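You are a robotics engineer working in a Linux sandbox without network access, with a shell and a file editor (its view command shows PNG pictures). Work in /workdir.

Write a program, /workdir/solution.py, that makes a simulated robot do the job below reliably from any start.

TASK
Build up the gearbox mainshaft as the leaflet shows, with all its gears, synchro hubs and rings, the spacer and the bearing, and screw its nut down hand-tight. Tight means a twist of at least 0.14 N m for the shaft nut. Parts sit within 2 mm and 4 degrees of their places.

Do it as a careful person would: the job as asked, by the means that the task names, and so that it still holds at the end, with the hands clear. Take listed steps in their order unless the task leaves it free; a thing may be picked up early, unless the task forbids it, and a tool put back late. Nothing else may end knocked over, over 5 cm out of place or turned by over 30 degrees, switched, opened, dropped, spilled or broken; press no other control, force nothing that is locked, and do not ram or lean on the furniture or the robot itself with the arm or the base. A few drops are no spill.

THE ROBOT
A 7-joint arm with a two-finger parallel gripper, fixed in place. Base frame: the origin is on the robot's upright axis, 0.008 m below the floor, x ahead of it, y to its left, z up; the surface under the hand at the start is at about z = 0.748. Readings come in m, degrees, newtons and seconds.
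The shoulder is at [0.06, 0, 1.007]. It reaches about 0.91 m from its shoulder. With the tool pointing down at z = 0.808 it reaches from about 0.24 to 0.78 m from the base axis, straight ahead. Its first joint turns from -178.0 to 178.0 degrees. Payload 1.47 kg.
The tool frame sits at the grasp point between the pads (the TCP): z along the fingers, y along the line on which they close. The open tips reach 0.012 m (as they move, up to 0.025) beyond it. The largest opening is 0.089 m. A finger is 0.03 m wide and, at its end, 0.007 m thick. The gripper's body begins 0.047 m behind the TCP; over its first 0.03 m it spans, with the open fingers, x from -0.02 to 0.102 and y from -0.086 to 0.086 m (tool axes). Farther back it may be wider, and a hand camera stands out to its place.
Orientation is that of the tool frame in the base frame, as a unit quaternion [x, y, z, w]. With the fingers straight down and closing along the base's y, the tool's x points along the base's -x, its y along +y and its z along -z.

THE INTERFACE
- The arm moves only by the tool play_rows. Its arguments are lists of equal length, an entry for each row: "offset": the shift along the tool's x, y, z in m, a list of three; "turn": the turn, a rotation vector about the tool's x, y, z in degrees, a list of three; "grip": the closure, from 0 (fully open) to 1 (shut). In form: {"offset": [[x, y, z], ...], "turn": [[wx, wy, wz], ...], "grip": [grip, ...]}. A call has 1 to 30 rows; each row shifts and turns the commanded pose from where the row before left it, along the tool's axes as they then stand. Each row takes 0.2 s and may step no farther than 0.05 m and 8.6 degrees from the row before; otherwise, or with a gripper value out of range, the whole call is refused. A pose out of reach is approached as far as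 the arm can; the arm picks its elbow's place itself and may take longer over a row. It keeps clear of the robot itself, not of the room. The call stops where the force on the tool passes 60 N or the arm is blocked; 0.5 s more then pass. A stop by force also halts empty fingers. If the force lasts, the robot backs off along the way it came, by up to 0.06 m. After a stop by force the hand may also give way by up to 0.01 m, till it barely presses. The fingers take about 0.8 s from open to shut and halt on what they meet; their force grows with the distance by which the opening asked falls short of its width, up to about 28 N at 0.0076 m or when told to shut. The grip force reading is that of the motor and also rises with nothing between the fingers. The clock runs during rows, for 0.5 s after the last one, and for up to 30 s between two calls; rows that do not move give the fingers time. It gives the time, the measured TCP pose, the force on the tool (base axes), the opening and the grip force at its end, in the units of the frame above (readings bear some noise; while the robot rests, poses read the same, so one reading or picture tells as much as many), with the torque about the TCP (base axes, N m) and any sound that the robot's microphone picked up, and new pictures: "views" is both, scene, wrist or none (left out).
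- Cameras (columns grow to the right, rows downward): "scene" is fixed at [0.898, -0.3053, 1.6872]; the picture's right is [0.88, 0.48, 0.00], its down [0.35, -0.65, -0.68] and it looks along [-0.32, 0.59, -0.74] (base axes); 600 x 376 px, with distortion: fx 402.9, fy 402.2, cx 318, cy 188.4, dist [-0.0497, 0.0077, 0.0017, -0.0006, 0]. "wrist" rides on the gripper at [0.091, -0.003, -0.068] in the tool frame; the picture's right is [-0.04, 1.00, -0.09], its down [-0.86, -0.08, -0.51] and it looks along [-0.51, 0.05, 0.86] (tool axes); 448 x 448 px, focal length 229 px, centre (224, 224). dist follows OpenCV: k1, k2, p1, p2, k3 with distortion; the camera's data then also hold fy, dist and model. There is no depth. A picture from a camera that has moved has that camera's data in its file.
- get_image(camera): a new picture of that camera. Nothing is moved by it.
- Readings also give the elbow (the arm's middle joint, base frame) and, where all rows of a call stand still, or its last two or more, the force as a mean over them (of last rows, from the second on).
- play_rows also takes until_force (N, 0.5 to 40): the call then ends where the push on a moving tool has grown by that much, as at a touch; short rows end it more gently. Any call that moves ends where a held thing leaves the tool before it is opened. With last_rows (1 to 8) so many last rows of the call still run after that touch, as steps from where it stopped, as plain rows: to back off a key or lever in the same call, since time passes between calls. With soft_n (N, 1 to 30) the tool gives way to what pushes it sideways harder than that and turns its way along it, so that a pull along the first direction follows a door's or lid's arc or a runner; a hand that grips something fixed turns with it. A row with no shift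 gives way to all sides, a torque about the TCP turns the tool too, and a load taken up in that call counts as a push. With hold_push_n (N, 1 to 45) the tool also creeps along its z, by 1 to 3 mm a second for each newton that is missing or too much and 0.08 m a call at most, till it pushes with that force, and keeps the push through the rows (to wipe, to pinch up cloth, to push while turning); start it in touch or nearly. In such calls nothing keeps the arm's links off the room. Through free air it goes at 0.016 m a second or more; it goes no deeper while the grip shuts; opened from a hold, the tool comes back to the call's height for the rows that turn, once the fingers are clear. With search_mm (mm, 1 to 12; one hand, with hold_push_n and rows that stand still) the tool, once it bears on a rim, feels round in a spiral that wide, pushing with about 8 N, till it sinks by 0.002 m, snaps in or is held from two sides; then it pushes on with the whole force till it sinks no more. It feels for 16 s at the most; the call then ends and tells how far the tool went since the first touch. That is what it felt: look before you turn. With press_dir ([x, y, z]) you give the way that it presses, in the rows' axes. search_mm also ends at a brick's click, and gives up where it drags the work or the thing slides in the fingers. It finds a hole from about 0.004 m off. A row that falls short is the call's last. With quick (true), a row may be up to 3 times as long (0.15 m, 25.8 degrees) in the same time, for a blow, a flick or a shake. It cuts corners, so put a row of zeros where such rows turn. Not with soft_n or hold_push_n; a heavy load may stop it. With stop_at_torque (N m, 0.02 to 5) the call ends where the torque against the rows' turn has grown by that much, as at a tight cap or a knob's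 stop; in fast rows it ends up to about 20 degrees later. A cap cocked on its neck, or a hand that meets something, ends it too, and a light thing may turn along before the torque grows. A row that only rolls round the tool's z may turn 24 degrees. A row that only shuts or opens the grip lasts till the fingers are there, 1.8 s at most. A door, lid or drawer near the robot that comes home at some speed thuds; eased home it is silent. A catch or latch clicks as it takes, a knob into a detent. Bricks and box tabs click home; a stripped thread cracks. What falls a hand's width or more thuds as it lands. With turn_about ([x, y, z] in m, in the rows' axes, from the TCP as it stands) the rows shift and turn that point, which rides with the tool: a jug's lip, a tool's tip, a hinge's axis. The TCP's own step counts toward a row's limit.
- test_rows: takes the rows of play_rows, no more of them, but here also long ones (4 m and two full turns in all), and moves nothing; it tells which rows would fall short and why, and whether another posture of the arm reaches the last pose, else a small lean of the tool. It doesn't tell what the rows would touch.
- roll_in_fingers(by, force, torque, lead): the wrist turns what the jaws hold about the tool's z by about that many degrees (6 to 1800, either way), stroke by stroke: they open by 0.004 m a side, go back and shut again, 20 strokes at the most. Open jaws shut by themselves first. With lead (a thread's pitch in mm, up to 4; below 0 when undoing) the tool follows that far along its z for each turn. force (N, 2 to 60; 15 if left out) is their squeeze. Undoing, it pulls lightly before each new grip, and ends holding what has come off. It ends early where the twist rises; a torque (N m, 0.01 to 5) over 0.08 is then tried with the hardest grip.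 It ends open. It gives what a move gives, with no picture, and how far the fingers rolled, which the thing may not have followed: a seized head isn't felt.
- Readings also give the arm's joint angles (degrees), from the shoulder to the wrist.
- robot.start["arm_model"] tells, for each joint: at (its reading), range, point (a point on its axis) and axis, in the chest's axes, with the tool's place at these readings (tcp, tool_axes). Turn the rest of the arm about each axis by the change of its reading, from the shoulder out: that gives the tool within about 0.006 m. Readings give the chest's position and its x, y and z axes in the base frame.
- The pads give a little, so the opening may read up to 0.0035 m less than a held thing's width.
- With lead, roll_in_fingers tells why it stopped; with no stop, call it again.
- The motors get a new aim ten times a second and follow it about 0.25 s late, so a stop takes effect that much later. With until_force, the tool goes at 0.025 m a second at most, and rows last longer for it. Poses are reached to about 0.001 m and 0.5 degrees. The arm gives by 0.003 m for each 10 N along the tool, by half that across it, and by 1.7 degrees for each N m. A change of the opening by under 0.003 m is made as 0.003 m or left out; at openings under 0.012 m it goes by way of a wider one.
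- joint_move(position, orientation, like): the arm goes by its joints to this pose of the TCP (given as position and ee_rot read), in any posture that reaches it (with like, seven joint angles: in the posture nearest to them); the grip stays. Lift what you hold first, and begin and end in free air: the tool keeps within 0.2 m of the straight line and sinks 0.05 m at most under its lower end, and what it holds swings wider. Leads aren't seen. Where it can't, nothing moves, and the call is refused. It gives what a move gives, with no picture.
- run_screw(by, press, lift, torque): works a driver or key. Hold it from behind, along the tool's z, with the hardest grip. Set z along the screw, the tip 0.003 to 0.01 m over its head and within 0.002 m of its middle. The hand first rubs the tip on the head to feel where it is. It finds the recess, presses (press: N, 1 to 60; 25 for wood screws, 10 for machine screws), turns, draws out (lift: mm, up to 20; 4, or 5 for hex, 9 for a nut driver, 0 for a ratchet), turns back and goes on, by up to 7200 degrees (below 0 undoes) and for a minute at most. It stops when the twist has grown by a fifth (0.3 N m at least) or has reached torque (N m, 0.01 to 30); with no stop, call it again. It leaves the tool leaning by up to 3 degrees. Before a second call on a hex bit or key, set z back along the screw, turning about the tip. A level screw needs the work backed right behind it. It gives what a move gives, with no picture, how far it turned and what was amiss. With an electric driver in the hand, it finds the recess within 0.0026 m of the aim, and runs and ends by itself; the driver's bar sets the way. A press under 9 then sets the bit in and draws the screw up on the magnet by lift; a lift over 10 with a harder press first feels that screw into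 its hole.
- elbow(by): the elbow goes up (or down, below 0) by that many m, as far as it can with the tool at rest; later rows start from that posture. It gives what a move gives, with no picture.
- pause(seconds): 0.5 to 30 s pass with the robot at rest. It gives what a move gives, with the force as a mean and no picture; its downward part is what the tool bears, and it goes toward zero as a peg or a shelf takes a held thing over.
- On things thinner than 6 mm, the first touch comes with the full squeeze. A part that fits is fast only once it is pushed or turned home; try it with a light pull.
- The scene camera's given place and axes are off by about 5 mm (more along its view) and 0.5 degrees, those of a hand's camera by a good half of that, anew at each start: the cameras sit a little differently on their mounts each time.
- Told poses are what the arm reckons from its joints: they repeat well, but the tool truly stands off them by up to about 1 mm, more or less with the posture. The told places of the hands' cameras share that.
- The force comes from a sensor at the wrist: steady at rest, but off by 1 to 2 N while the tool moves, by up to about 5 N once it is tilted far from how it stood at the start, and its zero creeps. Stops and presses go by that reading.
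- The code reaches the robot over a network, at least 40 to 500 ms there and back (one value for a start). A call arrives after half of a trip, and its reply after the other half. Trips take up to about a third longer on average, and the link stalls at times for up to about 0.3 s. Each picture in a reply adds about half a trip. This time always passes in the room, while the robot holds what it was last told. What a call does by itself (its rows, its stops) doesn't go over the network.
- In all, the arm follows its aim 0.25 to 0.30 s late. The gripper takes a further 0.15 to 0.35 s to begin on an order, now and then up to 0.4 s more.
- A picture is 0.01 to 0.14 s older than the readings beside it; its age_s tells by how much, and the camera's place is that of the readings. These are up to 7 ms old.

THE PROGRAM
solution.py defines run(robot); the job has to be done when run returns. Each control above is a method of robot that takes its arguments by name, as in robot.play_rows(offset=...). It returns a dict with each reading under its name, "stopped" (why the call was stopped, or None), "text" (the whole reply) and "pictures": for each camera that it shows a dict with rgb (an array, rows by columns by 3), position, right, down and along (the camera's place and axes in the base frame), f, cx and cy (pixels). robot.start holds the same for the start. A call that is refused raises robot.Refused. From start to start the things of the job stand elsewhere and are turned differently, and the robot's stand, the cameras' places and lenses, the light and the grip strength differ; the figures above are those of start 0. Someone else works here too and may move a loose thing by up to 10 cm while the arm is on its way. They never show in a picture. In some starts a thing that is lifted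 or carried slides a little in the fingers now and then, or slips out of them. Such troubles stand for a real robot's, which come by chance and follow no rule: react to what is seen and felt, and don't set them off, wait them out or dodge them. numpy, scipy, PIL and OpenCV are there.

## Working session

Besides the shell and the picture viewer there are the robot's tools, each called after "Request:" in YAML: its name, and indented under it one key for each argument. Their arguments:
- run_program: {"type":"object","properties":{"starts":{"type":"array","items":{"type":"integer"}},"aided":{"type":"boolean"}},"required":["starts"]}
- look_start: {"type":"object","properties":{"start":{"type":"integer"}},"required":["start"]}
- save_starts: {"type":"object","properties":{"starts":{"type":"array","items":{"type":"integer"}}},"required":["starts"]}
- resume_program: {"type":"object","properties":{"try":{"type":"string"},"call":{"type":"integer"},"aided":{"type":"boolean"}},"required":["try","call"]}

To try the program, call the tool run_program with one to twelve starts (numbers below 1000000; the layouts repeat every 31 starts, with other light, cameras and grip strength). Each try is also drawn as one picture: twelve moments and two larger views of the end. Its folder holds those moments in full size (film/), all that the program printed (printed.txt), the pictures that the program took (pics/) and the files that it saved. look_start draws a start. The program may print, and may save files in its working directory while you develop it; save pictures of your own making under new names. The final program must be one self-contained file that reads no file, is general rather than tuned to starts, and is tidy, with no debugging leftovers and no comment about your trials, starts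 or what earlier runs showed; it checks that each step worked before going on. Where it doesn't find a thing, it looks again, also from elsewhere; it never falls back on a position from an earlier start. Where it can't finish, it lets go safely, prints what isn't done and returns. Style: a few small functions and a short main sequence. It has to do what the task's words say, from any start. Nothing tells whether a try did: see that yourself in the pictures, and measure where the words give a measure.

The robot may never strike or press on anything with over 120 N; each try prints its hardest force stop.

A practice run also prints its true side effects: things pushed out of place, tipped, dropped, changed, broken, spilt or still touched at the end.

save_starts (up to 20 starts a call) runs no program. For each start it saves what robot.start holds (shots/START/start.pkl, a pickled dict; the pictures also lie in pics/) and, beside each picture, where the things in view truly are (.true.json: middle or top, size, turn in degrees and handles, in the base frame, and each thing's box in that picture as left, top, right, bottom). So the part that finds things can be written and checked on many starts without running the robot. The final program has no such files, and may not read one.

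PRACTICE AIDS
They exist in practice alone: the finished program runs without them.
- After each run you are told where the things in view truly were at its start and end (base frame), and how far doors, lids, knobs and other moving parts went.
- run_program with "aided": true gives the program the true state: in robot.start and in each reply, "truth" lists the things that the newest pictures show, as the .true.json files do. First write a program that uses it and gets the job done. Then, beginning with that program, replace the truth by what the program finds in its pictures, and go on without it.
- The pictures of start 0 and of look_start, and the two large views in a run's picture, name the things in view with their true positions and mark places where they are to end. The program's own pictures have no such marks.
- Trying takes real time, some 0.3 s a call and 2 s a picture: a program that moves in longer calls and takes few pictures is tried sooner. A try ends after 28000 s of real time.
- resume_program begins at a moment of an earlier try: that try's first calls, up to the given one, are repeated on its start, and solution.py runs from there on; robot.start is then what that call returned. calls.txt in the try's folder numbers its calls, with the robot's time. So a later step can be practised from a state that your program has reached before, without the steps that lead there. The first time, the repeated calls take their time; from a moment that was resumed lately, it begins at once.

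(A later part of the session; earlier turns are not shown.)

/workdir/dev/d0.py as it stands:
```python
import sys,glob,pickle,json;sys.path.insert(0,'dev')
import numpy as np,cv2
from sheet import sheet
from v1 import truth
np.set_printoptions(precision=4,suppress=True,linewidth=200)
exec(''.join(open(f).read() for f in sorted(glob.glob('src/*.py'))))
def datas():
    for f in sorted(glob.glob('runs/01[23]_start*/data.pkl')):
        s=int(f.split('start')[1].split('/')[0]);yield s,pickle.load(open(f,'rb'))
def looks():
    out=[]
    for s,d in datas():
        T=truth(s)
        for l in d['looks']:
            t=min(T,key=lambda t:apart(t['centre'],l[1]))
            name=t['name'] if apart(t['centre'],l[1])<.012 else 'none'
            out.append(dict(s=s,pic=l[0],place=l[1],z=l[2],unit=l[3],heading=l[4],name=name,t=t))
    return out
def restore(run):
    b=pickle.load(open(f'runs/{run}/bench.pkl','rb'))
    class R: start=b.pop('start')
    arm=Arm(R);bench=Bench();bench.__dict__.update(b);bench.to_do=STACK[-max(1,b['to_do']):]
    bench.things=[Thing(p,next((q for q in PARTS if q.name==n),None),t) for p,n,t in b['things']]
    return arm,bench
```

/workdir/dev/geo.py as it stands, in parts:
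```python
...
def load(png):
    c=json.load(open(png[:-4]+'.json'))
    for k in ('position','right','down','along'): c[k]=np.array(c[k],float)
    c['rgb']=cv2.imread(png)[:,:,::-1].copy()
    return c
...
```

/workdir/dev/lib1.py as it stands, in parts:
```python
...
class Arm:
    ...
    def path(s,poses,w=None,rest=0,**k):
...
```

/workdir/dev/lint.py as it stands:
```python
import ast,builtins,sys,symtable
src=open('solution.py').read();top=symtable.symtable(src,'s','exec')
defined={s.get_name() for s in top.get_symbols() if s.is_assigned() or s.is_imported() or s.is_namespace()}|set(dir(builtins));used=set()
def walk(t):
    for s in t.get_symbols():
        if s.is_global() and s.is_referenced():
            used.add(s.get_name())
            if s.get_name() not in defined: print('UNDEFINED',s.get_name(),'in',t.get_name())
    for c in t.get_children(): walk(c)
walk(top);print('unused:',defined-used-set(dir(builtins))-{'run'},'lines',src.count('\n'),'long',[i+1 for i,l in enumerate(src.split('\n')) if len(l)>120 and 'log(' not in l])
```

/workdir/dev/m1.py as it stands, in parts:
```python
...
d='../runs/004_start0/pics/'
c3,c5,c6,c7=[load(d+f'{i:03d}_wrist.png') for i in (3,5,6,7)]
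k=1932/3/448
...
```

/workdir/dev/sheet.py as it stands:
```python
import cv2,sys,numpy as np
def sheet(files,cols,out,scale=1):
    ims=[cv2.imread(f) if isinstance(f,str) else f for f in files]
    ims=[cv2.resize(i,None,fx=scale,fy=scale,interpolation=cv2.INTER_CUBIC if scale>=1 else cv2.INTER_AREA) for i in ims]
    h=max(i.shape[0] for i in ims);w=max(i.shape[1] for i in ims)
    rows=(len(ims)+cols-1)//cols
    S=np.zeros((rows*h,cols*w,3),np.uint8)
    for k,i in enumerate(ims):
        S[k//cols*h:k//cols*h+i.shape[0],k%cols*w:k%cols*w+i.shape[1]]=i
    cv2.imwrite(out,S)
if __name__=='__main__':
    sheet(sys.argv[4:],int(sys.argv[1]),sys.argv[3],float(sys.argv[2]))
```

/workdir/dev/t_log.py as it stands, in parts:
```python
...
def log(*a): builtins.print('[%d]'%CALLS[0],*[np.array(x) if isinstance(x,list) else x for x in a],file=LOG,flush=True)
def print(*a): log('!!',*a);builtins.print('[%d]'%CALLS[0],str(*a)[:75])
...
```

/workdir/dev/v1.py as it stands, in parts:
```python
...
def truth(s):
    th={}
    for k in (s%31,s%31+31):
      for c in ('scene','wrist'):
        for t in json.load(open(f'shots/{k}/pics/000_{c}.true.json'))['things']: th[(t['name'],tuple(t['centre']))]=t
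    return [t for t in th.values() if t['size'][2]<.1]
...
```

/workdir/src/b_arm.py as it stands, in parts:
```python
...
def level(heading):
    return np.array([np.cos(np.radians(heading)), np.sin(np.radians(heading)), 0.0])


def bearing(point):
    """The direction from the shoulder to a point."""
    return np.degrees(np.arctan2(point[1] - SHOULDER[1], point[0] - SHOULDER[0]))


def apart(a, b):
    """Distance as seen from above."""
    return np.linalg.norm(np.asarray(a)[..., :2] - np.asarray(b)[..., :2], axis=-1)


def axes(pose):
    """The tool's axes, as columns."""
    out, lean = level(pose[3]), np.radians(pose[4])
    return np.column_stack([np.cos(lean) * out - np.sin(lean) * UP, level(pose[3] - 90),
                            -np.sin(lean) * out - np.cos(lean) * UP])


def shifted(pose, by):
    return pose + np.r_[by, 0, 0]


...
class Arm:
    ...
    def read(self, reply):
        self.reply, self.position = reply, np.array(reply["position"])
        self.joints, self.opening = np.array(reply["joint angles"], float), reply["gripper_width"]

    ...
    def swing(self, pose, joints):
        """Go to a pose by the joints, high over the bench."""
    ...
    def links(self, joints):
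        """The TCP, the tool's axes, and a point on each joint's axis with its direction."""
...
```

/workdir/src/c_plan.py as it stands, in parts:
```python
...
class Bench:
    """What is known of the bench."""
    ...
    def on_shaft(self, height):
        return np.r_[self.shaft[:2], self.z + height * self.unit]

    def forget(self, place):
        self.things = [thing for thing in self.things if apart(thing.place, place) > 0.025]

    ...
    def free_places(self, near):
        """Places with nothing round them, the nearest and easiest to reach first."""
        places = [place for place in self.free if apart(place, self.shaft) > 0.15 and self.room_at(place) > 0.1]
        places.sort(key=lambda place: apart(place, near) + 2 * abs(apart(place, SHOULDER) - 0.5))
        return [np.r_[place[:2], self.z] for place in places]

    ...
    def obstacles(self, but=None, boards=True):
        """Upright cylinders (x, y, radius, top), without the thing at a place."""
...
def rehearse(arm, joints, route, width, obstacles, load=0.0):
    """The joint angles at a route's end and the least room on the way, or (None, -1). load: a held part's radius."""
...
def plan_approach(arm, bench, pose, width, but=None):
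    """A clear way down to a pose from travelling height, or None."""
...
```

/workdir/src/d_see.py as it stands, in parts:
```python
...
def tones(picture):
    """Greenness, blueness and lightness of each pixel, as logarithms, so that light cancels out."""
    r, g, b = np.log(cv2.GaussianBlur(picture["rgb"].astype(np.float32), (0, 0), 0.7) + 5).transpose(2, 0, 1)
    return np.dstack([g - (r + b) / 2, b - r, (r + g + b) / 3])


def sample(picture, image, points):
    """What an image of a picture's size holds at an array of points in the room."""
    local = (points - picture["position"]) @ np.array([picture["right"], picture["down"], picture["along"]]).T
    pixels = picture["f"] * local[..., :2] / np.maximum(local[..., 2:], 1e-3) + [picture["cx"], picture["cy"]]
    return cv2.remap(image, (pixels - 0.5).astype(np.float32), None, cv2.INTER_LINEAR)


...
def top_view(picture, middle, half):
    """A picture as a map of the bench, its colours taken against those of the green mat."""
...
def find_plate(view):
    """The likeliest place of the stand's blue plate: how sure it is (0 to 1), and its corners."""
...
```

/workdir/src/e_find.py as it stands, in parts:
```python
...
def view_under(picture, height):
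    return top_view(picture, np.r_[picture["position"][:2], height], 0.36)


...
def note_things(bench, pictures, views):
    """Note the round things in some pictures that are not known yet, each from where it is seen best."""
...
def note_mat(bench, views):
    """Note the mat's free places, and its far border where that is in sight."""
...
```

Request:
resume_program:
  try: "026_start4"
  call: 202

```text
start 4: the program ran to its end; ended at 478 s after 4 calls; force stops 0; side effects: none; picture: runs/027_start4/film.png
truly, at the start (base frame, m): red ringed gear middle [0.708, 0.06, 0.755], turned 162.0 degrees; synchro ring middle [0.611, 0.394, 0.748], turned 31.0 degrees; black synchro hub middle [0.381, 0.642, 0.754], turned -111.0 degrees; synchro ring middle [0.563, 0.285, 0.748], turned 41.0 degrees; yellow ringed gear middle [0.334, 0.443, 0.759], turned 28.0 degrees; spacer collar middle [0.834, 0.157, 0.748], turned 98.0 degrees; green ringed gear middle [0.7, 0.235, 0.755], turned 144.0 degrees; synchro ring middle [0.709, 0.43, 0.748], turned -125.0 degrees; silver synchro hub middle [0.202, 0.537, 0.754], turned -35.0 degrees; synchro ring middle [0.206, 0.662, 0.748], turned 82.0 degrees; blue ringed gear middle [0.426, 0.297, 0.755], turned -172.0 degrees; ball bearing middle [0.515, 0.2, 0.75], turned 30.0 degrees; shaft nut middle [0.248, 0.757, 0.75], turned 133.0 degrees
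truly, at the end (base frame, m): red ringed gear middle [0.708, 0.06, 0.755], turned 162.0 degrees; synchro ring middle [0.611, 0.394, 0.748], turned 31.0 degrees; black synchro hub middle [0.381, 0.642, 0.754], turned -111.0 degrees; synchro ring middle [0.563, 0.285, 0.748], turned 41.0 degrees; yellow ringed gear middle [0.334, 0.443, 0.759], turned 28.0 degrees; spacer collar middle [0.834, 0.157, 0.748], turned 98.0 degrees; green ringed gear middle [0.706, 0.206, 0.755], turned 133.0 degrees; synchro ring middle [0.709, 0.43, 0.748], turned -125.0 degrees; silver synchro hub middle [0.202, 0.537, 0.754], turned -35.0 degrees; synchro ring middle [0.206, 0.662, 0.748], turned 82.0 degrees; blue ringed gear middle [0.092, 0.653, 0.755], turned 19.0 degrees; ball bearing middle [0.515, 0.2, 0.75], turned 30.0 degrees; shaft nut middle [0.248, 0.757, 0.75], turned 133.0 degrees
[108.2, 65.4, 4.9, 69.4, -76.6, 88.6, 136.1] [-0.034, 0.272, 1.081] [0.0589, 0.6433, 0.7793]
up every row is in reach
fwd every row is in reach
up+pitch every row is in reach
up-pitch every row is in reach
```

```bash
cd /workdir && python3 - <<'E'
import pickle,numpy as np
np.set_printoptions(precision=2,suppress=True)
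for k in range(0,40):
    s=pickle.load(open(f'/workdir/shots/{k}/start.pkl','rb'));print(k,np.array(s['pictures']['scene']['position']),end=' | ')
exec(open('dev/d0.py').read())
class R: start=pickle.load(open(f'/workdir/shots/4/start.pkl','rb'))
arm=Arm(R);print();print(arm.links(np.array([108.2, 65.4, 4.9, 69.4, -76.6, 88.6, 136.1]))[2])
E
cat > solution.py <<'E'
import numpy as np
from scipy.spatial.transform import Rotation
def run(robot):
    s=robot.start
    R=Rotation.from_quat(s['ee_rot']).as_matrix()
    for name,d,t in [('up',[0,0,.01],[0,0,0]),('up',[0,0,.01],[0,0,0]),('fwd',R[:,2]*.003+[0,0,.005],[0,0,0]),('up+pitch',[0,0,.01],[0,5,0]),('up-pitch',[0,0,.01],[0,-5,0]),('up-pitch',[0,0,.01],[0,-5,0]),('up',[0,0,.02],[0,0,0])]:
        r=robot.play_rows(offset=[(R.T@np.array(d)).tolist()]*3,turn=[t]*3,grip=[0]*3)
        R=Rotation.from_quat(r['ee_rot']).as_matrix()
        print(name,r['stopped'],r['position'],r['joint angles'],r['contact_force'])
E
```

```text
0 [ 0.9  -0.31  1.69] | 1 [0.24 0.2  2.01] | 2 [ 0.38 -0.14  1.98] | 3 [-0.3   0.47  1.61] | 4 [0.17 0.3  1.97] | 5 [0.05 0.32 1.95] | 6 [-0.04 -0.08  2.24] | 7 [ 0.23 -0.26  2.22] | 8 [0.03 0.03 2.26] | 9 [0.33 0.12 1.93] | 10 [-0.49 -0.34  1.65] | 11 [-1.09  0.14  1.85] | 12 [-0.28  0.68  1.64] | 13 [ 0.39 -0.12  1.94] | 14 [0.29 0.06 2.  ] | 15 [0.02 0.09 2.3 ] | 16 [-0.43  0.97  1.5 ] | 17 [0.17 0.38 1.97] | 18 [ 0.26 -0.03  1.94] | 19 [ 0.31 -0.47  1.64] | 20 [0.34 0.03 1.93] | 21 [ 0.69 -0.51  1.59] | 22 [ 0.16 -0.18  2.22] | 23 [0.07 0.22 1.98] | 24 [ 0.24 -0.21  2.28] | 25 [0.21 0.05 1.96] | 26 [-0.07  0.77  1.65] | 27 [-0.56  0.9   2.28] | 28 [-0.71  0.7   1.76] | 29 [-0.2   0.57  1.77] | 30 [ 0.92 -0.67  1.53] | 31 [ 0.77 -0.49  1.53] | 32 [0.16 0.26 2.  ] | 33 [0.07 0.31 2.02] | 34 [ 0.28 -0.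    1.98] | 35 [0.22 0.24 2.01] | 36 [0.26 0.19 1.96] | 37 [0.07 0.16 1.95] | 38 [-0.58  0.52  1.67] | 39 [0.21 0.14 1.98] | 
[[ 0.0599  0.      1.007 ]
 [ 0.0599  0.      1.007 ]
 [-0.0234  0.2531  1.129 ]
 [-0.0345  0.2724  1.0814]
 [-0.151   0.5469  0.896 ]
 [-0.151   0.5469  0.896 ]
 [-0.0835  0.6146  0.8182]]
```

Request:
resume_program:
  try: "026_start4"
  call: 202

```text
start 4: the program ran to its end; ended at 488 s after 7 calls; force stops 0; side effects: none; picture: runs/028_start4/film.png
truly, at the start (base frame, m): red ringed gear middle [0.708, 0.06, 0.755], turned 162.0 degrees; synchro ring middle [0.611, 0.394, 0.748], turned 31.0 degrees; black synchro hub middle [0.381, 0.642, 0.754], turned -111.0 degrees; synchro ring middle [0.563, 0.285, 0.748], turned 41.0 degrees; yellow ringed gear middle [0.334, 0.443, 0.759], turned 28.0 degrees; spacer collar middle [0.834, 0.157, 0.748], turned 98.0 degrees; green ringed gear middle [0.7, 0.235, 0.755], turned 144.0 degrees; synchro ring middle [0.709, 0.43, 0.748], turned -125.0 degrees; silver synchro hub middle [0.202, 0.537, 0.754], turned -35.0 degrees; synchro ring middle [0.206, 0.662, 0.748], turned 82.0 degrees; blue ringed gear middle [0.426, 0.297, 0.755], turned -172.0 degrees; ball bearing middle [0.515, 0.2, 0.75], turned 30.0 degrees; shaft nut middle [0.248, 0.757, 0.75], turned 133.0 degrees
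truly, at the end (base frame, m): red ringed gear middle [0.708, 0.06, 0.755], turned 162.0 degrees; synchro ring middle [0.611, 0.394, 0.748], turned 31.0 degrees; black synchro hub middle [0.381, 0.642, 0.754], turned -111.0 degrees; synchro ring middle [0.563, 0.285, 0.748], turned 41.0 degrees; yellow ringed gear middle [0.334, 0.443, 0.759], turned 28.0 degrees; spacer collar middle [0.834, 0.157, 0.748], turned 98.0 degrees; green ringed gear middle [0.706, 0.206, 0.755], turned 133.0 degrees; synchro ring middle [0.709, 0.43, 0.748], turned -125.0 degrees; silver synchro hub middle [0.202, 0.537, 0.754], turned -35.0 degrees; synchro ring middle [0.206, 0.662, 0.748], turned 82.0 degrees; blue ringed gear middle [0.092, 0.653, 0.755], turned 19.0 degrees; ball bearing middle [0.515, 0.2, 0.75], turned 30.0 degrees; shaft nut middle [0.248, 0.757, 0.75], turned 133.0 degrees
up None [0.0588, 0.6428, 0.8099] [106.9, 61.2, 7.0, 72.2, -77.7, 90.1, 134.8] [1.2, 2.4, -0.7]
up None [0.0589, 0.6429, 0.8397] [106.8, 57.4, 7.1, 74.2, -77.4, 90.6, 133.1] [0.9, 2.4, -1.0]
fwd None [0.0683, 0.6448, 0.8522] [106.0, 55.6, 6.9, 75.4, -77.6, 90.0, 132.3] [0.9, 2.2, -0.7]
up+pitch None [0.0649, 0.6442, 0.8821] [107.0, 60.6, 9.5, 72.1, -89.2, 103.1, 133.3] [1.5, 3.0, -1.6]
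up-pitch None [0.0663, 0.6454, 0.9125] [100.8, 49.8, 15.3, 77.3, -82.1, 95.0, 128.7] [0.9, 2.4, -0.8]
up-pitch None [0.0697, 0.6458, 0.9418] [93.6, 42.0, 20.9, 78.4, -72.4, 88.0, 121.1] [0.6, 1.7, -0.9]
up None [0.0698, 0.6452, 1.0015] [94.0, 38.3, 21.2, 75.3, -71.0, 91.1, 115.3] [0.8, 1.5, -1.0]
```

```bash
cd /workdir && cat >> dev/d0.py <<'E'
def benches():
    import os
    key={'red':0,'yel':1,'gre':2,'blu':3,'bla':4,'sil':5,'syn':6,'spa':7,'bal':8,'sha':9}
    if not os.path.exists('dev/benches.pkl'):
        out=[]
        for s,d in datas():
            b=Bench();b.__dict__.update(d['bench']);vs=[top_view(p,b.on_shaft(0),.75) for p in d['pics']];b.things=[]
            note_things(b,d['pics'],vs);note_mat(b,vs)
            b.plate=max((find_plate(view_under(p,b.z)) for p in d['pics']),key=lambda x:x[0])[1];b.plate=b.plate-b.plate.mean(0)+b.shaft[:2]
            b.things=[];b.to_do=[];out.append((s,b.__dict__))
        pickle.dump(out,open('dev/benches.pkl','wb'))
    for s,d in pickle.load(open('dev/benches.pkl','rb')):
        class R: start=pickle.load(open(f'shots/{s}/start.pkl','rb'))
        b=Bench();b.__dict__.update(d);b.to_do=list(STACK)
        for t in truth(s): b.forget(t['centre']);b.things.append(Thing(np.array(t['centre']),PARTS[key[t['name'][:3]]],t['yaw']))
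        yield s,Arm(R),b
E
cat > dev/p5.py <<'E'
exec(open('dev/d0.py').read())
import time
A=(0,30,-30,50,-50,70,-70,90,-90,110,-110)
for s,arm,b in benches():
    b.things=[t for t in b.things if t.part is not RED]
    P=b.free_places(near=b.shaft);n=Counter();t0=time.time()
    for place,aside in product(P,A):
        low=np.r_[place+.03*UP,bearing(place)+aside,-75];back=-.07*level(low[3])
        a=plan_approach(arm,b,low,OPEN)
        if a and rehearse(arm,a.last_joints,[low,shifted(low,back)],OPEN,b.obstacles())[1]>.003: n[aside]+=1
    print(s,len(P),[n[a] for a in A],'%.0fs'%(time.time()-t0))
E
python3 dev/p5.py
```

```text
7 34 [0, 7, 6, 3, 0, 3, 2, 2, 0, 0, 0] 3s
1 84 [12, 18, 16, 21, 19, 14, 8, 0, 2, 0, 0] 9s
10 34 [8, 9, 7, 7, 1, 2, 0, 1, 0, 0, 0] 3s
11 58 [5, 7, 18, 5, 8, 2, 1, 0, 0, 0, 0] 5s
2 127 [6, 31, 39, 43, 46, 38, 41, 12, 8, 0, 4] 15s
3 59 [3, 8, 9, 7, 13, 6, 11, 0, 1, 0, 0] 5s
4 51 [32, 27, 31, 24, 21, 17, 6, 6, 0, 0, 0] 5s
5 81 [1, 9, 14, 10, 22, 7, 13, 0, 0, 0, 0] 8s
6 54 [2, 10, 9, 9, 8, 7, 4, 2, 1, 0, 0] 5s
8 82 [7, 24, 14, 31, 18, 12, 6, 5, 0, 2, 0] 8s
9 67 [19, 19, 21, 15, 16, 4, 4, 0, 1, 0, 0] 5s
```

```bash
cd /workdir && sed -n '/CASE flip green/,/CASE rim/p' runs/026_start8/log.txt | cut -c1-200 | head -30; ls runs/026_start8/pics/*wrist.png | sed 's/.*pics.//;s/_wrist.png//' | sort -n | awk '$1>320 && $1<520' | tr '\n' ' '; python3 dev/sheet.py 6 0.5 dev/s2.png $(ls runs/026_start8/pics/*wrist.png | sed 's/.*pics.//;s/_wrist.png//' | sort -n | awk '$1>335 && $1<440 {print "runs/026_start8/pics/"$1"_wrist.png"}' | head -18)
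```

```text
[248] CASE flip green gear 0.93
[259] pick green gear r 0.62 aside -112 lean 40 room 85 corner 0.0 False
[263]   width 65.8
[264]   turn over at [ 0.574 -0.049  0.749] 105
[271]   RESCUE
[317]   stray? [ 0.564 -0.056  0.749] Lump(place=array([ 0.562, -0.046,  0.765]), length=0.07722429186105728, width=0.06237829104065895, turn=93.57632780075073)
[322]   stray? [ 0.562 -0.046  0.765] Lump(place=array([ 0.563, -0.046,  0.765]), length=0.07710330188274384, width=0.06234830990433693, turn=93.17982888221741)
[329] pick green gear r 0.50 aside -67 lean 40 room 127 corner 21.3 True
[333]   width 0.0
[334] !! rescue: the jaws missed it
[390]   stray? [ 0.603 -0.042  0.749] Lump(place=array([ 0.6  , -0.031,  0.765]), length=0.078000009059906, width=0.06400000303983688, turn=90.0)
[395]   stray? [ 0.6   -0.031  0.765] Lump(place=array([ 0.598, -0.031,  0.765]), length=0.08000004291534424, width=0.06399999558925629, turn=90.0)
[400] pick green gear r 0.54 aside 78 lean 40 room 51 corner 22.0 True
[404]   width 0.0
[405] !! rescue: the jaws missed it
[466]   stray? [ 0.645 -0.055  0.749] None
[471]   stray? [0.383 0.17  0.749] None
[476]   stray? [ 0.651 -0.047  0.749] None
[591]   stray? [ 0.618 -0.072  0.749] None
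[596]   stray? [0.376 0.175 0.749] None
[601]   stray? [0.589 0.309 0.749] Lump(place=array([0.583, 0.314, 0.765]), length=0.06373625993728638, width=0.057346243411302567, turn=145.00799560546875)
[606]   stray? [0.583 0.314 0.765] Lump(place=array([0.583, 0.314, 0.765]), length=0.06222546845674515, width=0.05798275023698807, turn=135.0002098083496)
[613] pick green gear r 0.61 aside -91 lean 40 room 0 corner 5.2 True
[617]   width 58.8
[618] !! rescue: the jaws missed it
[656] CASE rim red gear 0.93
322 324 326 328 333 336 338 340 342 344 348 352 354 356 358 360 364 370 388 394 397 399 401 403 405 409 413 415 417 419 421 425 428 430 432 435 437 441 446 463 468 471 473 475 477 479 483 487 489 491 493 495 499 504 507 510 512 514 516 
```

View /workdir/dev/s2.png

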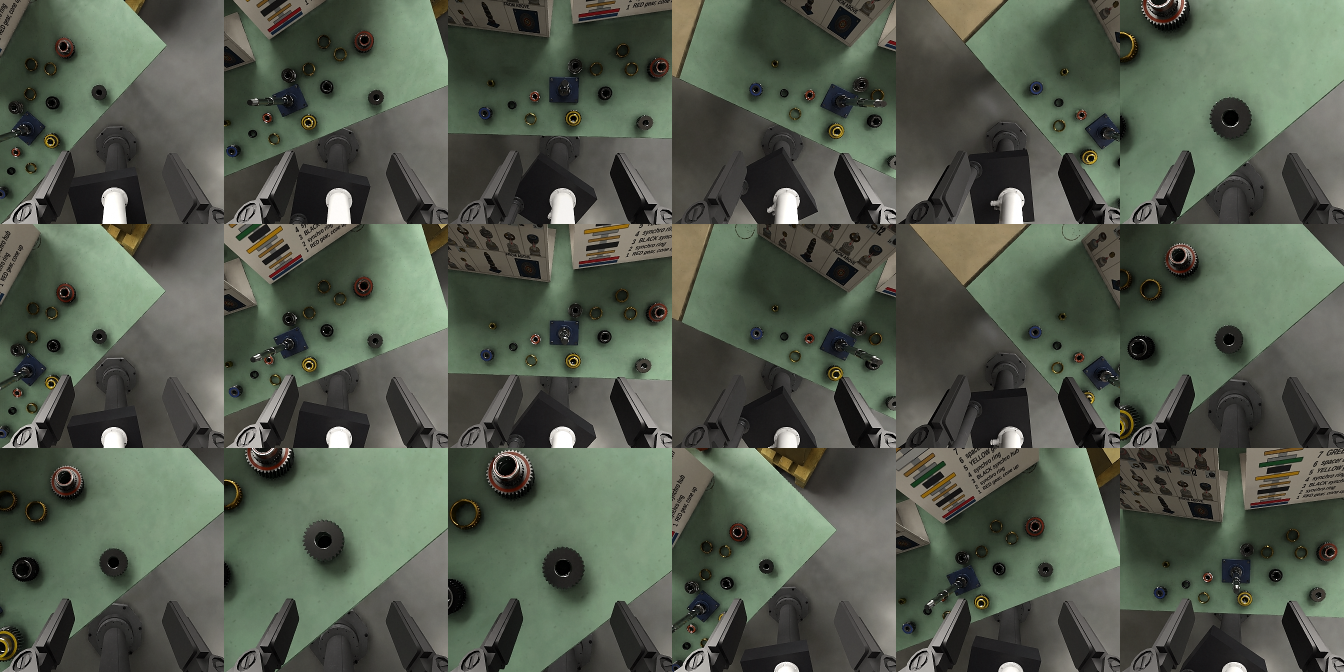

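```bash
cd /workdir && grep -n CASE runs/026_start11/log.txt; sed -n '/CASE rim silver/,$p' runs/026_start11/log.txt | cut -c1-170 | grep -v width\ | head -30; python3 - <<'E'
import glob,json,sys
sys.path.insert(0,'dev')
from sheet import sheet
F=sorted(glob.glob('runs/026_start11/pics/*wrist.png'),key=lambda f:int(f.split('/')[-1].split('_')[0]))
sheet(F[-42:-18],6,'dev/s2.png',.5)
E
```

```text
1:[118] CASE flip red gear 1.05
6:[153] CASE flip green gear 1.05
11:[189] CASE rim blue gear 1.05
16:[223] CASE plate yellow gear 1.05
18:[241] CASE plate ball bearing 1.05
30:[340] CASE rim silver hub 1.05
[340] CASE rim silver hub 1.05
[350] pick silver hub r 0.48 aside -115 lean 40 room 21 corner 0.0 False
[354]   turn over at [0.721 0.108 0.743] 90
[361]    IS r 412 z -5 tilt 90 [0.721 0.091 0.774]
[361]   RESCUE
[402]   stray? [0.811 0.058 0.743] Lump(place=array([0.814, 0.06 , 0.759]), length=0.05515434592962265, width=0.03394114971160889, turn=44.99999237060547)
[407]   stray? [0.814 0.06  0.759] Lump(place=array([0.813, 0.061, 0.759]), length=0.0553252175450325, width=0.03331737592816353, turn=43.45185089111328)
[412] pick silver hub r 0.76 aside -141 lean 40 room 13 corner 0.0 False
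[417] !! rescue: the jaws missed it
[459]   stray? [0.812 0.059 0.743] Lump(place=array([0.813, 0.062, 0.759]), length=0.05827423185110092, width=0.03419152647256851, turn=41.98722457885742)
[464]   stray? [0.813 0.062 0.759] Lump(place=array([0.813, 0.062, 0.759]), length=0.05807248875498772, width=0.03472748398780823, turn=43.531185150146484)
[469] pick silver hub r 0.76 aside -141 lean 40 room 11 corner 0.0 False
[474] !! rescue: the jaws missed it
[516]   stray? [0.812 0.059 0.743] Lump(place=array([0.815, 0.06 , 0.759]), length=0.05532526224851608, width=0.032018307596445084, turn=46.54814529418945)
[521]   stray? [0.815 0.06  0.759] Lump(place=array([0.814, 0.06 , 0.759]), length=0.05374012887477875, width=0.029698509722948074, turn=44.99998092651367)
[528] pick silver hub r 0.76 aside -140 lean 40 room 12 corner 0.0 False
[533] !! rescue: the jaws missed it
[537]    IS r 412 z -5 tilt 90 [0.721 0.091 0.774]
```

View /workdir/dev/s2.png

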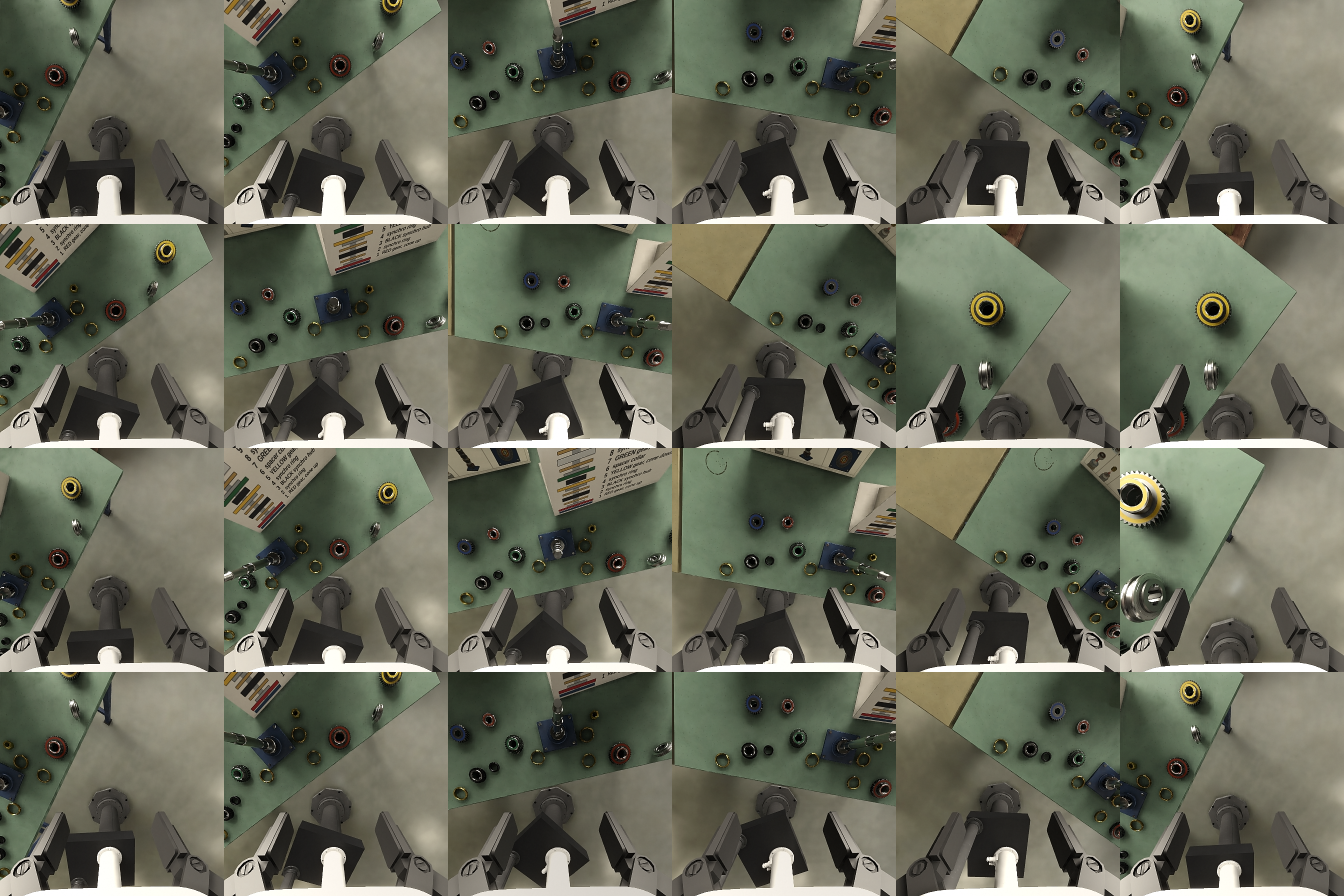

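```bash
cd /workdir && cat dev/geo.py | head -20; cat > dev/d7.py <<'E'
exec(open('dev/d0.py').read())
import re,geo
def cases():
    out=[]
    for run in sorted(glob.glob('runs/026_start*')):
        P=[(f,json.load(open(f[:-3]+'json'))) for f in sorted(glob.glob(run+'/pics/*wrist.png'),key=lambda f:int(f.split('/')[-1].split('_')[0]))]
        last=None;i=0
        for l in open(run+'/log.txt'):
            if 'CASE' in l: case=l.split('CASE ')[1].strip()
            m=re.search(r'stray\? \[([^\]]*)\]',l)
            if not m: continue
            p=np.array(m[1].split(),float);call=int(l[1:l.index(']')])
            if last is not None and call-last[1]<7 and apart(p,last[0])<.04: continue
            last=(p,call)
            for j in range(i,len(P)):
                q=np.array(P[j][1]['position'])
                if int(P[j][0].split('/')[-1].split('_')[0])>call*1.15 and apart(q,p)<.009 and q[2]>p[2]+.24: out.append((run[-2:]+case,P[j][0],p));i=j+1;break
    return out
C=cases();print(len(C));ims=[]
for name,f,p in C:
    pic=geo.load(f);view=top_view(pic,np.r_[pic['position'][:2],p[2]+.016],.15);light=view.tones[...,2]
    old=view.mat&(light>ndimage.grey_closing(ndimage.median_filter(light,5),55)-.6)
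    new=old|view.mat&(ndimage.morphological_gradient(light,3)<float(sys.argv[1]))
    im=cv2.resize(sample(pic,pic['rgb'],view.points)[...,::-1],None,fx=3,fy=3)
    for m,c in((old,(0,0,255)),(new,(0,255,255))):
        m=ndimage.binary_opening(ndimage.binary_closing(~m&view.seen,iterations=2))
        cv2.drawContours(im,cv2.findContours(cv2.resize(m.astype(np.uint8),None,fx=3,fy=3,interpolation=0),1,1)[0],-1,c,1)
    im=im[135:315,135:315].copy();cv2.putText(im,name,(2,10),0,.35,(255,255,255));ims.append(im)
sheet(ims,7,'dev/s2.png')
E
python3 dev/d7.py 0.3
```

```text
import numpy as np,cv2,json,pickle
def load(png):
    c=json.load(open(png[:-4]+'.json'))
    for k in ('position','right','down','along'): c[k]=np.array(c[k],float)
    c['rgb']=cv2.imread(png)[:,:,::-1].copy()
    return c
def K(c): return np.array([[c['f'],0,c['cx']],[0,c.get('fy',c['f']),c['cy']],[0,0,1.]])
def Rc(c): return np.array([c['right'],c['down'],c['along']])
def ray(c,uv):
    uv=np.array(uv,float).reshape(-1,1,2)
    n=cv2.undistortPoints(uv,K(c),np.array(c.get('dist',np.zeros(5)),float)).reshape(-1,2)
    d=np.c_[n,np.ones(len(n))]@Rc(c)
    return d/np.linalg.norm(d,axis=1)[:,None]
def onplane(c,uv,z):
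    d=ray(c,uv);return c['position']+d*((z-c['position'][2])/d[:,2])[:,None]
def proj(c,P):
    q=(np.array(P,float).reshape(-1,3)-c['position'])@Rc(c).T
    uv,_=cv2.projectPoints(q,np.zeros(3),np.zeros(3),K(c),np.array(c.get('dist',np.zeros(5)),float))
    return uv.reshape(-1,2)
def tri(obs):
16
```

View /workdir/dev/s2.png

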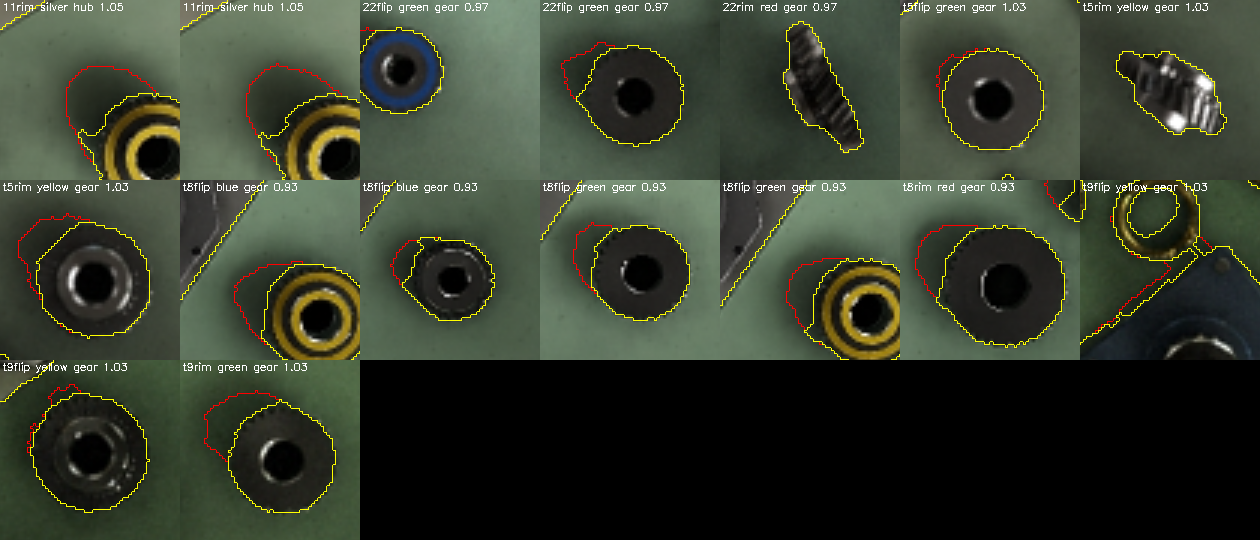

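```bash
cd /workdir && grep -A2 REFUSED runs/02[2-6]_*/log.txt | cut -c1-170 | head -60; cat dev/t_one.py
```

```text
runs/022_start12/log.txt:[2] REFUSED joint_move it found no way there; nothing moved
runs/022_start12/log.txt-[135] pick red gear r 0.62 aside -100 lean 42 room 55 corner -0.6 False
runs/022_start12/log.txt-[139]   width 43.5
--
runs/022_start2/log.txt:[351] REFUSED joint_move it found no way there; nothing moved
runs/022_start2/log.txt-[359]   top off by -3.0
runs/022_start2/log.txt-[406] pick synchro ring r 0.34 aside 93 lean 42 room 16 corner 0.2 True
--
runs/023_start17/log.txt:[349] REFUSED joint_move it found no way there; nothing moved
runs/023_start17/log.txt-[354] DROP 5 spacer collar d 74
runs/023_start17/log.txt-[354]    AT r 109 z -1 tilt 180
--
runs/023_start17/log.txt:[378] REFUSED joint_move it found no way there; nothing moved
runs/023_start17/log.txt-[383] DROP 5 green gear d 80
runs/023_start17/log.txt-[383]    AT r 80 z 7 tilt 2
--
runs/023_start17/log.txt:[403] REFUSED joint_move it found no way there; nothing moved
runs/023_start17/log.txt-[408] DROP 5 synchro ring d 78
runs/023_start17/log.txt-[408]    AT r 363 z -693 tilt 0
--
runs/023_start17/log.txt:[432] REFUSED joint_move it found no way there; nothing moved
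runs/023_start17/log.txt-[437] DROP 5 silver hub d 42
runs/023_start17/log.txt-[437]    AT r 140 z -1 tilt 180
--
runs/023_start17/log.txt:[459] REFUSED joint_move it found no way there; nothing moved
runs/023_start17/log.txt-[464] DROP 5 synchro ring d 63
runs/023_start17/log.txt-[464]    AT r 363 z -693 tilt 0
--
runs/025_start154/log.txt:[34] REFUSED joint_move it found no way there; nothing moved
runs/025_start154/log.txt-[129] pick red gear r 0.47 aside 45 lean 42 room 51 corner 0.0 False
runs/025_start154/log.txt-[133]   width 43.7
--
runs/026_start5/log.txt:[912] REFUSED joint_move it found no way there; nothing moved
runs/026_start5/log.txt-[915] FAILED something holds the hand back
run0=run;Bench0=Bench;B=Bench0();Bench=lambda:B
def run(robot):
    np.set_printoptions(precision=3,suppress=True,linewidth=200)
    try: run0(Counting(robot))
    finally:
        log(B.z,B.unit,B.shaft,B.squint)
        pickle.dump(B.__dict__|{"start":robot.start,"to_do":len(B.to_do),"things":[(t.place,t.part and t.part.name,t.turn) for t in B.things]},open('bench.pkl','wb'))
```

```bash
cd /workdir && cat > solution.py <<'E'
def run(robot):
    s=robot.start
    print(s['text'][:900])
E
cat runs/026_start5/printed.txt | tail -12 | cut -c1-200; sed -n 920,930p runs/026_start5/calls.txt; wc -l runs/026_start5/calls.txt
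```

```text
[465] rescue: there is no room for turning it over
[555] rescue: there is no room for turning it over
[647] rescue: there is no room for turning it over
920 1840.6 s joint_move
921 1841.8 s play_rows
922 1844.0 s joint_move
923 1845.9 s play_rows
924 1848.2 s joint_move
925 1850.1 s play_rows
926 1852.3 s joint_move
927 1854.2 s play_rows
927 runs/026_start5/calls.txt
```

Request:
resume_program:
  try: "026_start5"
  call: 914

```text
start 5: the program ran to its end; ended at 1828 s after 0 calls; force stops 0; side effects: none; picture: runs/029_start5/film.png
truly, at the start (base frame, m): red ringed gear middle [0.467, 0.516, 0.763], turned -4.0 degrees; synchro ring middle [0.591, 0.075, 0.755], turned -102.0 degrees; black synchro hub middle [0.468, 0.17, 0.761], turned 164.0 degrees; synchro ring middle [0.544, 0.419, 0.755], turned -153.0 degrees; yellow ringed gear middle [0.634, 0.181, 0.767], turned -170.0 degrees; spacer collar middle [0.461, 0.347, 0.755], turned -57.0 degrees; green ringed gear middle [0.329, 0.319, 0.762], turned -48.0 degrees; synchro ring middle [0.09, 0.693, 0.755], turned 12.0 degrees; silver synchro hub middle [0.076, 0.56, 0.761], turned 97.0 degrees; synchro ring middle [0.415, 0.239, 0.755], turned -82.0 degrees; blue ringed gear middle [0.533, 0.294, 0.762], turned -122.0 degrees; ball bearing middle [-0.062, 0.64, 0.757], turned 142.0 degrees; shaft nut middle [0.162, 0.484, 0.757], turned 63.0 degrees
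truly, at the end (base frame, m): red ringed gear middle [0.498, 0.509, 0.763], turned -4.0 degrees; synchro ring middle [0.759, -0.042, 0.755], turned -167.0 degrees; black synchro hub middle [0.468, 0.17, 0.761], turned 164.0 degrees; synchro ring middle [0.544, 0.419, 0.755], turned -153.0 degrees; yellow ringed gear middle [0.59, 0.089, 0.767], turned 87.0 degrees; spacer collar middle [0.461, 0.347, 0.755], turned -57.0 degrees; green ringed gear middle [0.337, 0.309, 0.762], turned -9.0 degrees; synchro ring middle [0.09, 0.693, 0.755], turned 12.0 degrees; silver synchro hub middle [0.058, 0.508, 0.761], turned 100.0 degrees; synchro ring middle [0.415, 0.239, 0.755], turned -82.0 degrees; blue ringed gear middle [0.541, 0.266, 0.762], turned -125.0 degrees; ball bearing middle [-0.062, 0.64, 0.757], turned 142.0 degrees; shaft nut middle [0.162, 0.484, 0.757], turned 63.0 degrees
t: 1827.5
position: [-0.0488, 0.5576, 1.1101]
ee_rot: [0.237, 0.959, -0.037, 0.151]
contact_force: [-0.4, 0.9, 0.5]
ft_torque: [-0.14, -0.06, -0.03]
gripper_width: 0.0887
finger_force: 0.0
joint angles: [106.8, 44.3, 2.1, 27.7, -16.0, 120.1, -50.3]
elbow: [-0.012, 0.2313, 1.1799]
out of reach, approached as far as the arm can: row 8 (row 8: the arm would meet the robot's body; short by 0.003 m and 2.0 degrees)
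joints allow a turn about the tool's z of: [10.0, -130.0]
chest position: [-0.0001, 0.0, 1.0071]
chest axes: [[1.0, 0.0, 0.0], [0.0, 1.0, -0.0001], [0.0, 0.0001, 1.0]]
```

```bash
cd /workdir && cat src/*.py dev/t_log.py > solution.py && cat >> solution.py <<'E'
import re
def run(robot):
    arm,bench=Arm(robot),Bench()
    for reach,h in ((.3,.36),(.5,.36),(.5,.1),(.7,.1),(.35,.08)):
      out=[]
      for sign in (1,-1):
        p=np.r_[SHOULDER+.45*level(60*sign)+(bench.z+TRAVEL)*UP,60*sign,0]
        arm.swing(p,[60*sign,0,0,80,0,90,0])
        H=[60*sign]+list(np.arange(84,170,3)*sign)
        rows=[arm.pose]+[np.r_[SHOULDER+reach*level(a)+(bench.z+h)*UP,a,0] for a in H]
        rots=[axes(q) for q in rows]
        r=robot.test_rows(offset=[(rot.T @ (b - a)[:3]).tolist() for rot, a, b in zip(rots, rows, rows[1:])],turn=[Rotation.from_matrix(a.T @ b).as_rotvec(degrees=True).tolist() for a, b in zip(rots, rots[1:])],grip=[0]*len(H))
        log(reach,h,sign,r['text'][:400])
        m=re.search(r'rows? (\d+)',r['text']);out.append(m and int(H[int(m[1])-1]))
      builtins.print(reach,h,out)
E
python3 dev/lint.py
```

```text
unused: {'Counting', 'pickle', 'time'} lines 1172 long [1169]
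```

Request:
run_program:
  starts: [4,5,11]
  aided: true

```text
start 4: the program ran to its end; ended at 40 s after 20 calls; force stops 0; side effects: none; picture: runs/030_start4/film.png
truly, at the start (base frame, m): red ringed gear middle [0.708, 0.06, 0.755], turned 162.0 degrees; synchro ring middle [0.611, 0.394, 0.748], turned 31.0 degrees; black synchro hub middle [0.381, 0.642, 0.754], turned -111.0 degrees; synchro ring middle [0.563, 0.285, 0.748], turned 41.0 degrees; yellow ringed gear middle [0.334, 0.443, 0.759], turned 28.0 degrees; spacer collar middle [0.834, 0.157, 0.748], turned 98.0 degrees; green ringed gear middle [0.7, 0.235, 0.755], turned 144.0 degrees; synchro ring middle [0.709, 0.43, 0.748], turned -125.0 degrees; silver synchro hub middle [0.202, 0.537, 0.754], turned -35.0 degrees; synchro ring middle [0.206, 0.662, 0.748], turned 82.0 degrees; blue ringed gear middle [0.426, 0.297, 0.755], turned -172.0 degrees; ball bearing middle [0.515, 0.2, 0.75], turned 30.0 degrees; shaft nut middle [0.248, 0.757, 0.75], turned 133.0 degrees
truly, at the end (base frame, m): red ringed gear middle [0.708, 0.06, 0.755], turned 162.0 degrees; synchro ring middle [0.611, 0.394, 0.748], turned 31.0 degrees; black synchro hub middle [0.381, 0.642, 0.754], turned -111.0 degrees; synchro ring middle [0.563, 0.285, 0.748], turned 41.0 degrees; yellow ringed gear middle [0.334, 0.443, 0.759], turned 28.0 degrees; spacer collar middle [0.834, 0.157, 0.748], turned 98.0 degrees; green ringed gear middle [0.7, 0.235, 0.755], turned 144.0 degrees; synchro ring middle [0.709, 0.43, 0.748], turned -125.0 degrees; silver synchro hub middle [0.202, 0.537, 0.754], turned -35.0 degrees; synchro ring middle [0.206, 0.662, 0.748], turned 82.0 degrees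; blue ringed gear middle [0.426, 0.297, 0.755], turned -172.0 degrees; ball bearing middle [0.515, 0.2, 0.75], turned 30.0 degrees; shaft nut middle [0.248, 0.757, 0.75], turned 133.0 degrees
0.3 0.36 [123, None]
0.5 0.36 [165, None]
0.5 0.1 [None, None]
0.7 0.1 [135, None]
0.35 0.08 [123, None]

start 5: the program ran to its end; ended at 35 s after 20 calls; force stops 0; side effects: none; picture: runs/030_start5/film.png
truly, at the start (base frame, m): red ringed gear middle [0.467, 0.516, 0.763], turned -4.0 degrees; synchro ring middle [0.591, 0.075, 0.755], turned -102.0 degrees; black synchro hub middle [0.468, 0.17, 0.761], turned 164.0 degrees; synchro ring middle [0.544, 0.419, 0.755], turned -153.0 degrees; yellow ringed gear middle [0.634, 0.181, 0.767], turned -170.0 degrees; spacer collar middle [0.461, 0.347, 0.755], turned -57.0 degrees; green ringed gear middle [0.329, 0.319, 0.762], turned -48.0 degrees; synchro ring middle [0.09, 0.693, 0.755], turned 12.0 degrees; silver synchro hub middle [0.076, 0.56, 0.761], turned 97.0 degrees; synchro ring middle [0.415, 0.239, 0.755], turned -82.0 degrees; blue ringed gear middle [0.533, 0.294, 0.762], turned -122.0 degrees; ball bearing middle [-0.062, 0.64, 0.757], turned 142.0 degrees; shaft nut middle [0.162, 0.484, 0.757], turned 63.0 degrees
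truly, at the end (base frame, m): red ringed gear middle [0.467, 0.516, 0.763], turned -4.0 degrees; synchro ring middle [0.591, 0.075, 0.755], turned -102.0 degrees; black synchro hub middle [0.468, 0.17, 0.761], turned 164.0 degrees; synchro ring middle [0.544, 0.419, 0.755], turned -153.0 degrees; yellow ringed gear middle [0.634, 0.181, 0.767], turned -170.0 degrees; spacer collar middle [0.461, 0.347, 0.755], turned -57.0 degrees; green ringed gear middle [0.329, 0.319, 0.762], turned -48.0 degrees; synchro ring middle [0.09, 0.693, 0.755], turned 12.0 degrees; silver synchro hub middle [0.076, 0.56, 0.761], turned 97.0 degrees; synchro ring middle [0.415, 0.239, 0.755], turned -82.0 degrees; blue ringed gear middle [0.533, 0.294, 0.762], turned -122.0 degrees; ball bearing middle [-0.062, 0.64, 0.757], turned 142.0 degrees; shaft nut middle [0.162, 0.484, 0.757], turned 63.0 degrees
0.3 0.36 [123, None]
0.5 0.36 [165, None]
0.5 0.1 [None, None]
0.7 0.1 [135, None]
0.35 0.08 [123, None]

start 11: the program ran to its end; ended at 38 s after 20 calls; force stops 0; side effects: none; picture: runs/030_start11/film.png
truly, at the start (base frame, m): red ringed gear middle [0.671, 0.273, 0.756], turned -120.0 degrees; synchro ring middle [0.35, 0.41, 0.748], turned -158.0 degrees; black synchro hub middle [0.126, 0.531, 0.754], turned 2.0 degrees; synchro ring middle [0.007, 0.536, 0.748], turned -143.0 degrees; yellow ringed gear middle [0.854, 0.099, 0.761], turned 57.0 degrees; spacer collar middle [0.196, 0.508, 0.748], turned 128.0 degrees; green ringed gear middle [0.332, 0.493, 0.756], turned 46.0 degrees; synchro ring middle [0.491, 0.254, 0.748], turned 35.0 degrees; silver synchro hub middle [0.429, 0.303, 0.754], turned 103.0 degrees; synchro ring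 middle [0.551, 0.336, 0.748], turned -64.0 degrees; blue ringed gear middle [0.196, 0.661, 0.756], turned -165.0 degrees; ball bearing middle [0.685, 0.123, 0.75], turned 103.0 degrees; shaft nut middle [0.617, 0.368, 0.75], turned 29.0 degrees
truly, at the end (base frame, m): red ringed gear middle [0.671, 0.273, 0.756], turned -120.0 degrees; synchro ring middle [0.35, 0.41, 0.748], turned -158.0 degrees; black synchro hub middle [0.126, 0.531, 0.754], turned 2.0 degrees; synchro ring middle [0.007, 0.536, 0.748], turned -143.0 degrees; yellow ringed gear middle [0.854, 0.099, 0.761], turned 57.0 degrees; spacer collar middle [0.196, 0.508, 0.748], turned 128.0 degrees; green ringed gear middle [0.332, 0.493, 0.756], turned 46.0 degrees; synchro ring middle [0.491, 0.254, 0.748], turned 35.0 degrees; silver synchro hub middle [0.429, 0.303, 0.754], turned 103.0 degrees; synchro ring middle [0.551, 0.336, 0.748], turned -64.0 degrees; blue ringed gear middle [0.196, 0.661, 0.756], turned -165.0 degrees; ball bearing middle [0.685, 0.123, 0.75], turned 103.0 degrees; shaft nut middle [0.617, 0.368, 0.75], turned 29.0 degrees
0.3 0.36 [123, None]
0.5 0.36 [165, None]
0.5 0.1 [None, None]
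0.7 0.1 [135, None]
0.35 0.08 [123, None]
```

```bash
cd /workdir && cut -c1-330 runs/030_start4/log.txt; python3 - <<'E'
exec(open('dev/d0.py').read())
B=[]
for s in range(80):
    B.append((max(bearing(t['centre']) for t in truth(s)),s))
print([(round(b),s) for b,s in sorted(B)[::-1][:25]])
E
python3 - <<'E'
import sys;sys.path.insert(0,'/workdir/dev')
from sheet import sheet
sheet([f'/workdir/shots/{s}/pics/000_scene.png' for s in (11,27,28,10)],2,'/workdir/dev/s2.png')
E
```

```text
[0] 0.3 0.36 1 would fall short: row 15, 16, 17, 18, 19, 20, 21, 22, 23, 24, 25, 26, 27, 28, 29, 30 (row 15: the arm would meet the robot's body; short by 0.016 m and 3.0 degrees; another posture of the arm reaches the last pose)
[0] 0.3 0.36 -1 every row is in reach
[0] 0.5 0.36 1 would fall short: row 29, 30 (row 29: the arm would meet the robot's body; short by 0.009 m and 1.0 degrees; another posture of the arm reaches the last pose)
[0] 0.5 0.36 -1 every row is in reach
[0] 0.5 0.1 1 every row is in reach
[0] 0.5 0.1 -1 every row is in reach
[0] 0.7 0.1 1 would fall short: row 19, 22, 23, 24, 25, 26, 27, 28, 29, 30 (row 19: the arm would meet the robot's body; short by 0.011 m and 1.0 degrees; another posture of the arm reaches the last pose)
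[0] 0.7 0.1 -1 every row is in reach
[0] 0.35 0.08 1 would fall short: row 15, 16, 17, 18, 19, 20, 21, 22, 23, 24, 25, 26, 27, 28, 29, 30 (row 15: the arm would meet the robot's body; short by 0.017 m and 3.0 degrees; another posture of the arm reaches the last pose)
[0] 0.35 0.08 -1 every row is in reach
[(101, 67), (101, 36), (101, 5), (99, 78), (99, 47), (99, 16), (96, 73), (96, 42), (96, 11), (96, 64), (96, 33), (96, 2), (93, 63), (93, 32), (93, 1), (90, 59), (90, 28), (87, 50), (87, 19), (83, 60), (83, 29), (82, 55), (82, 24), (81, 71), (81, 40)]
```

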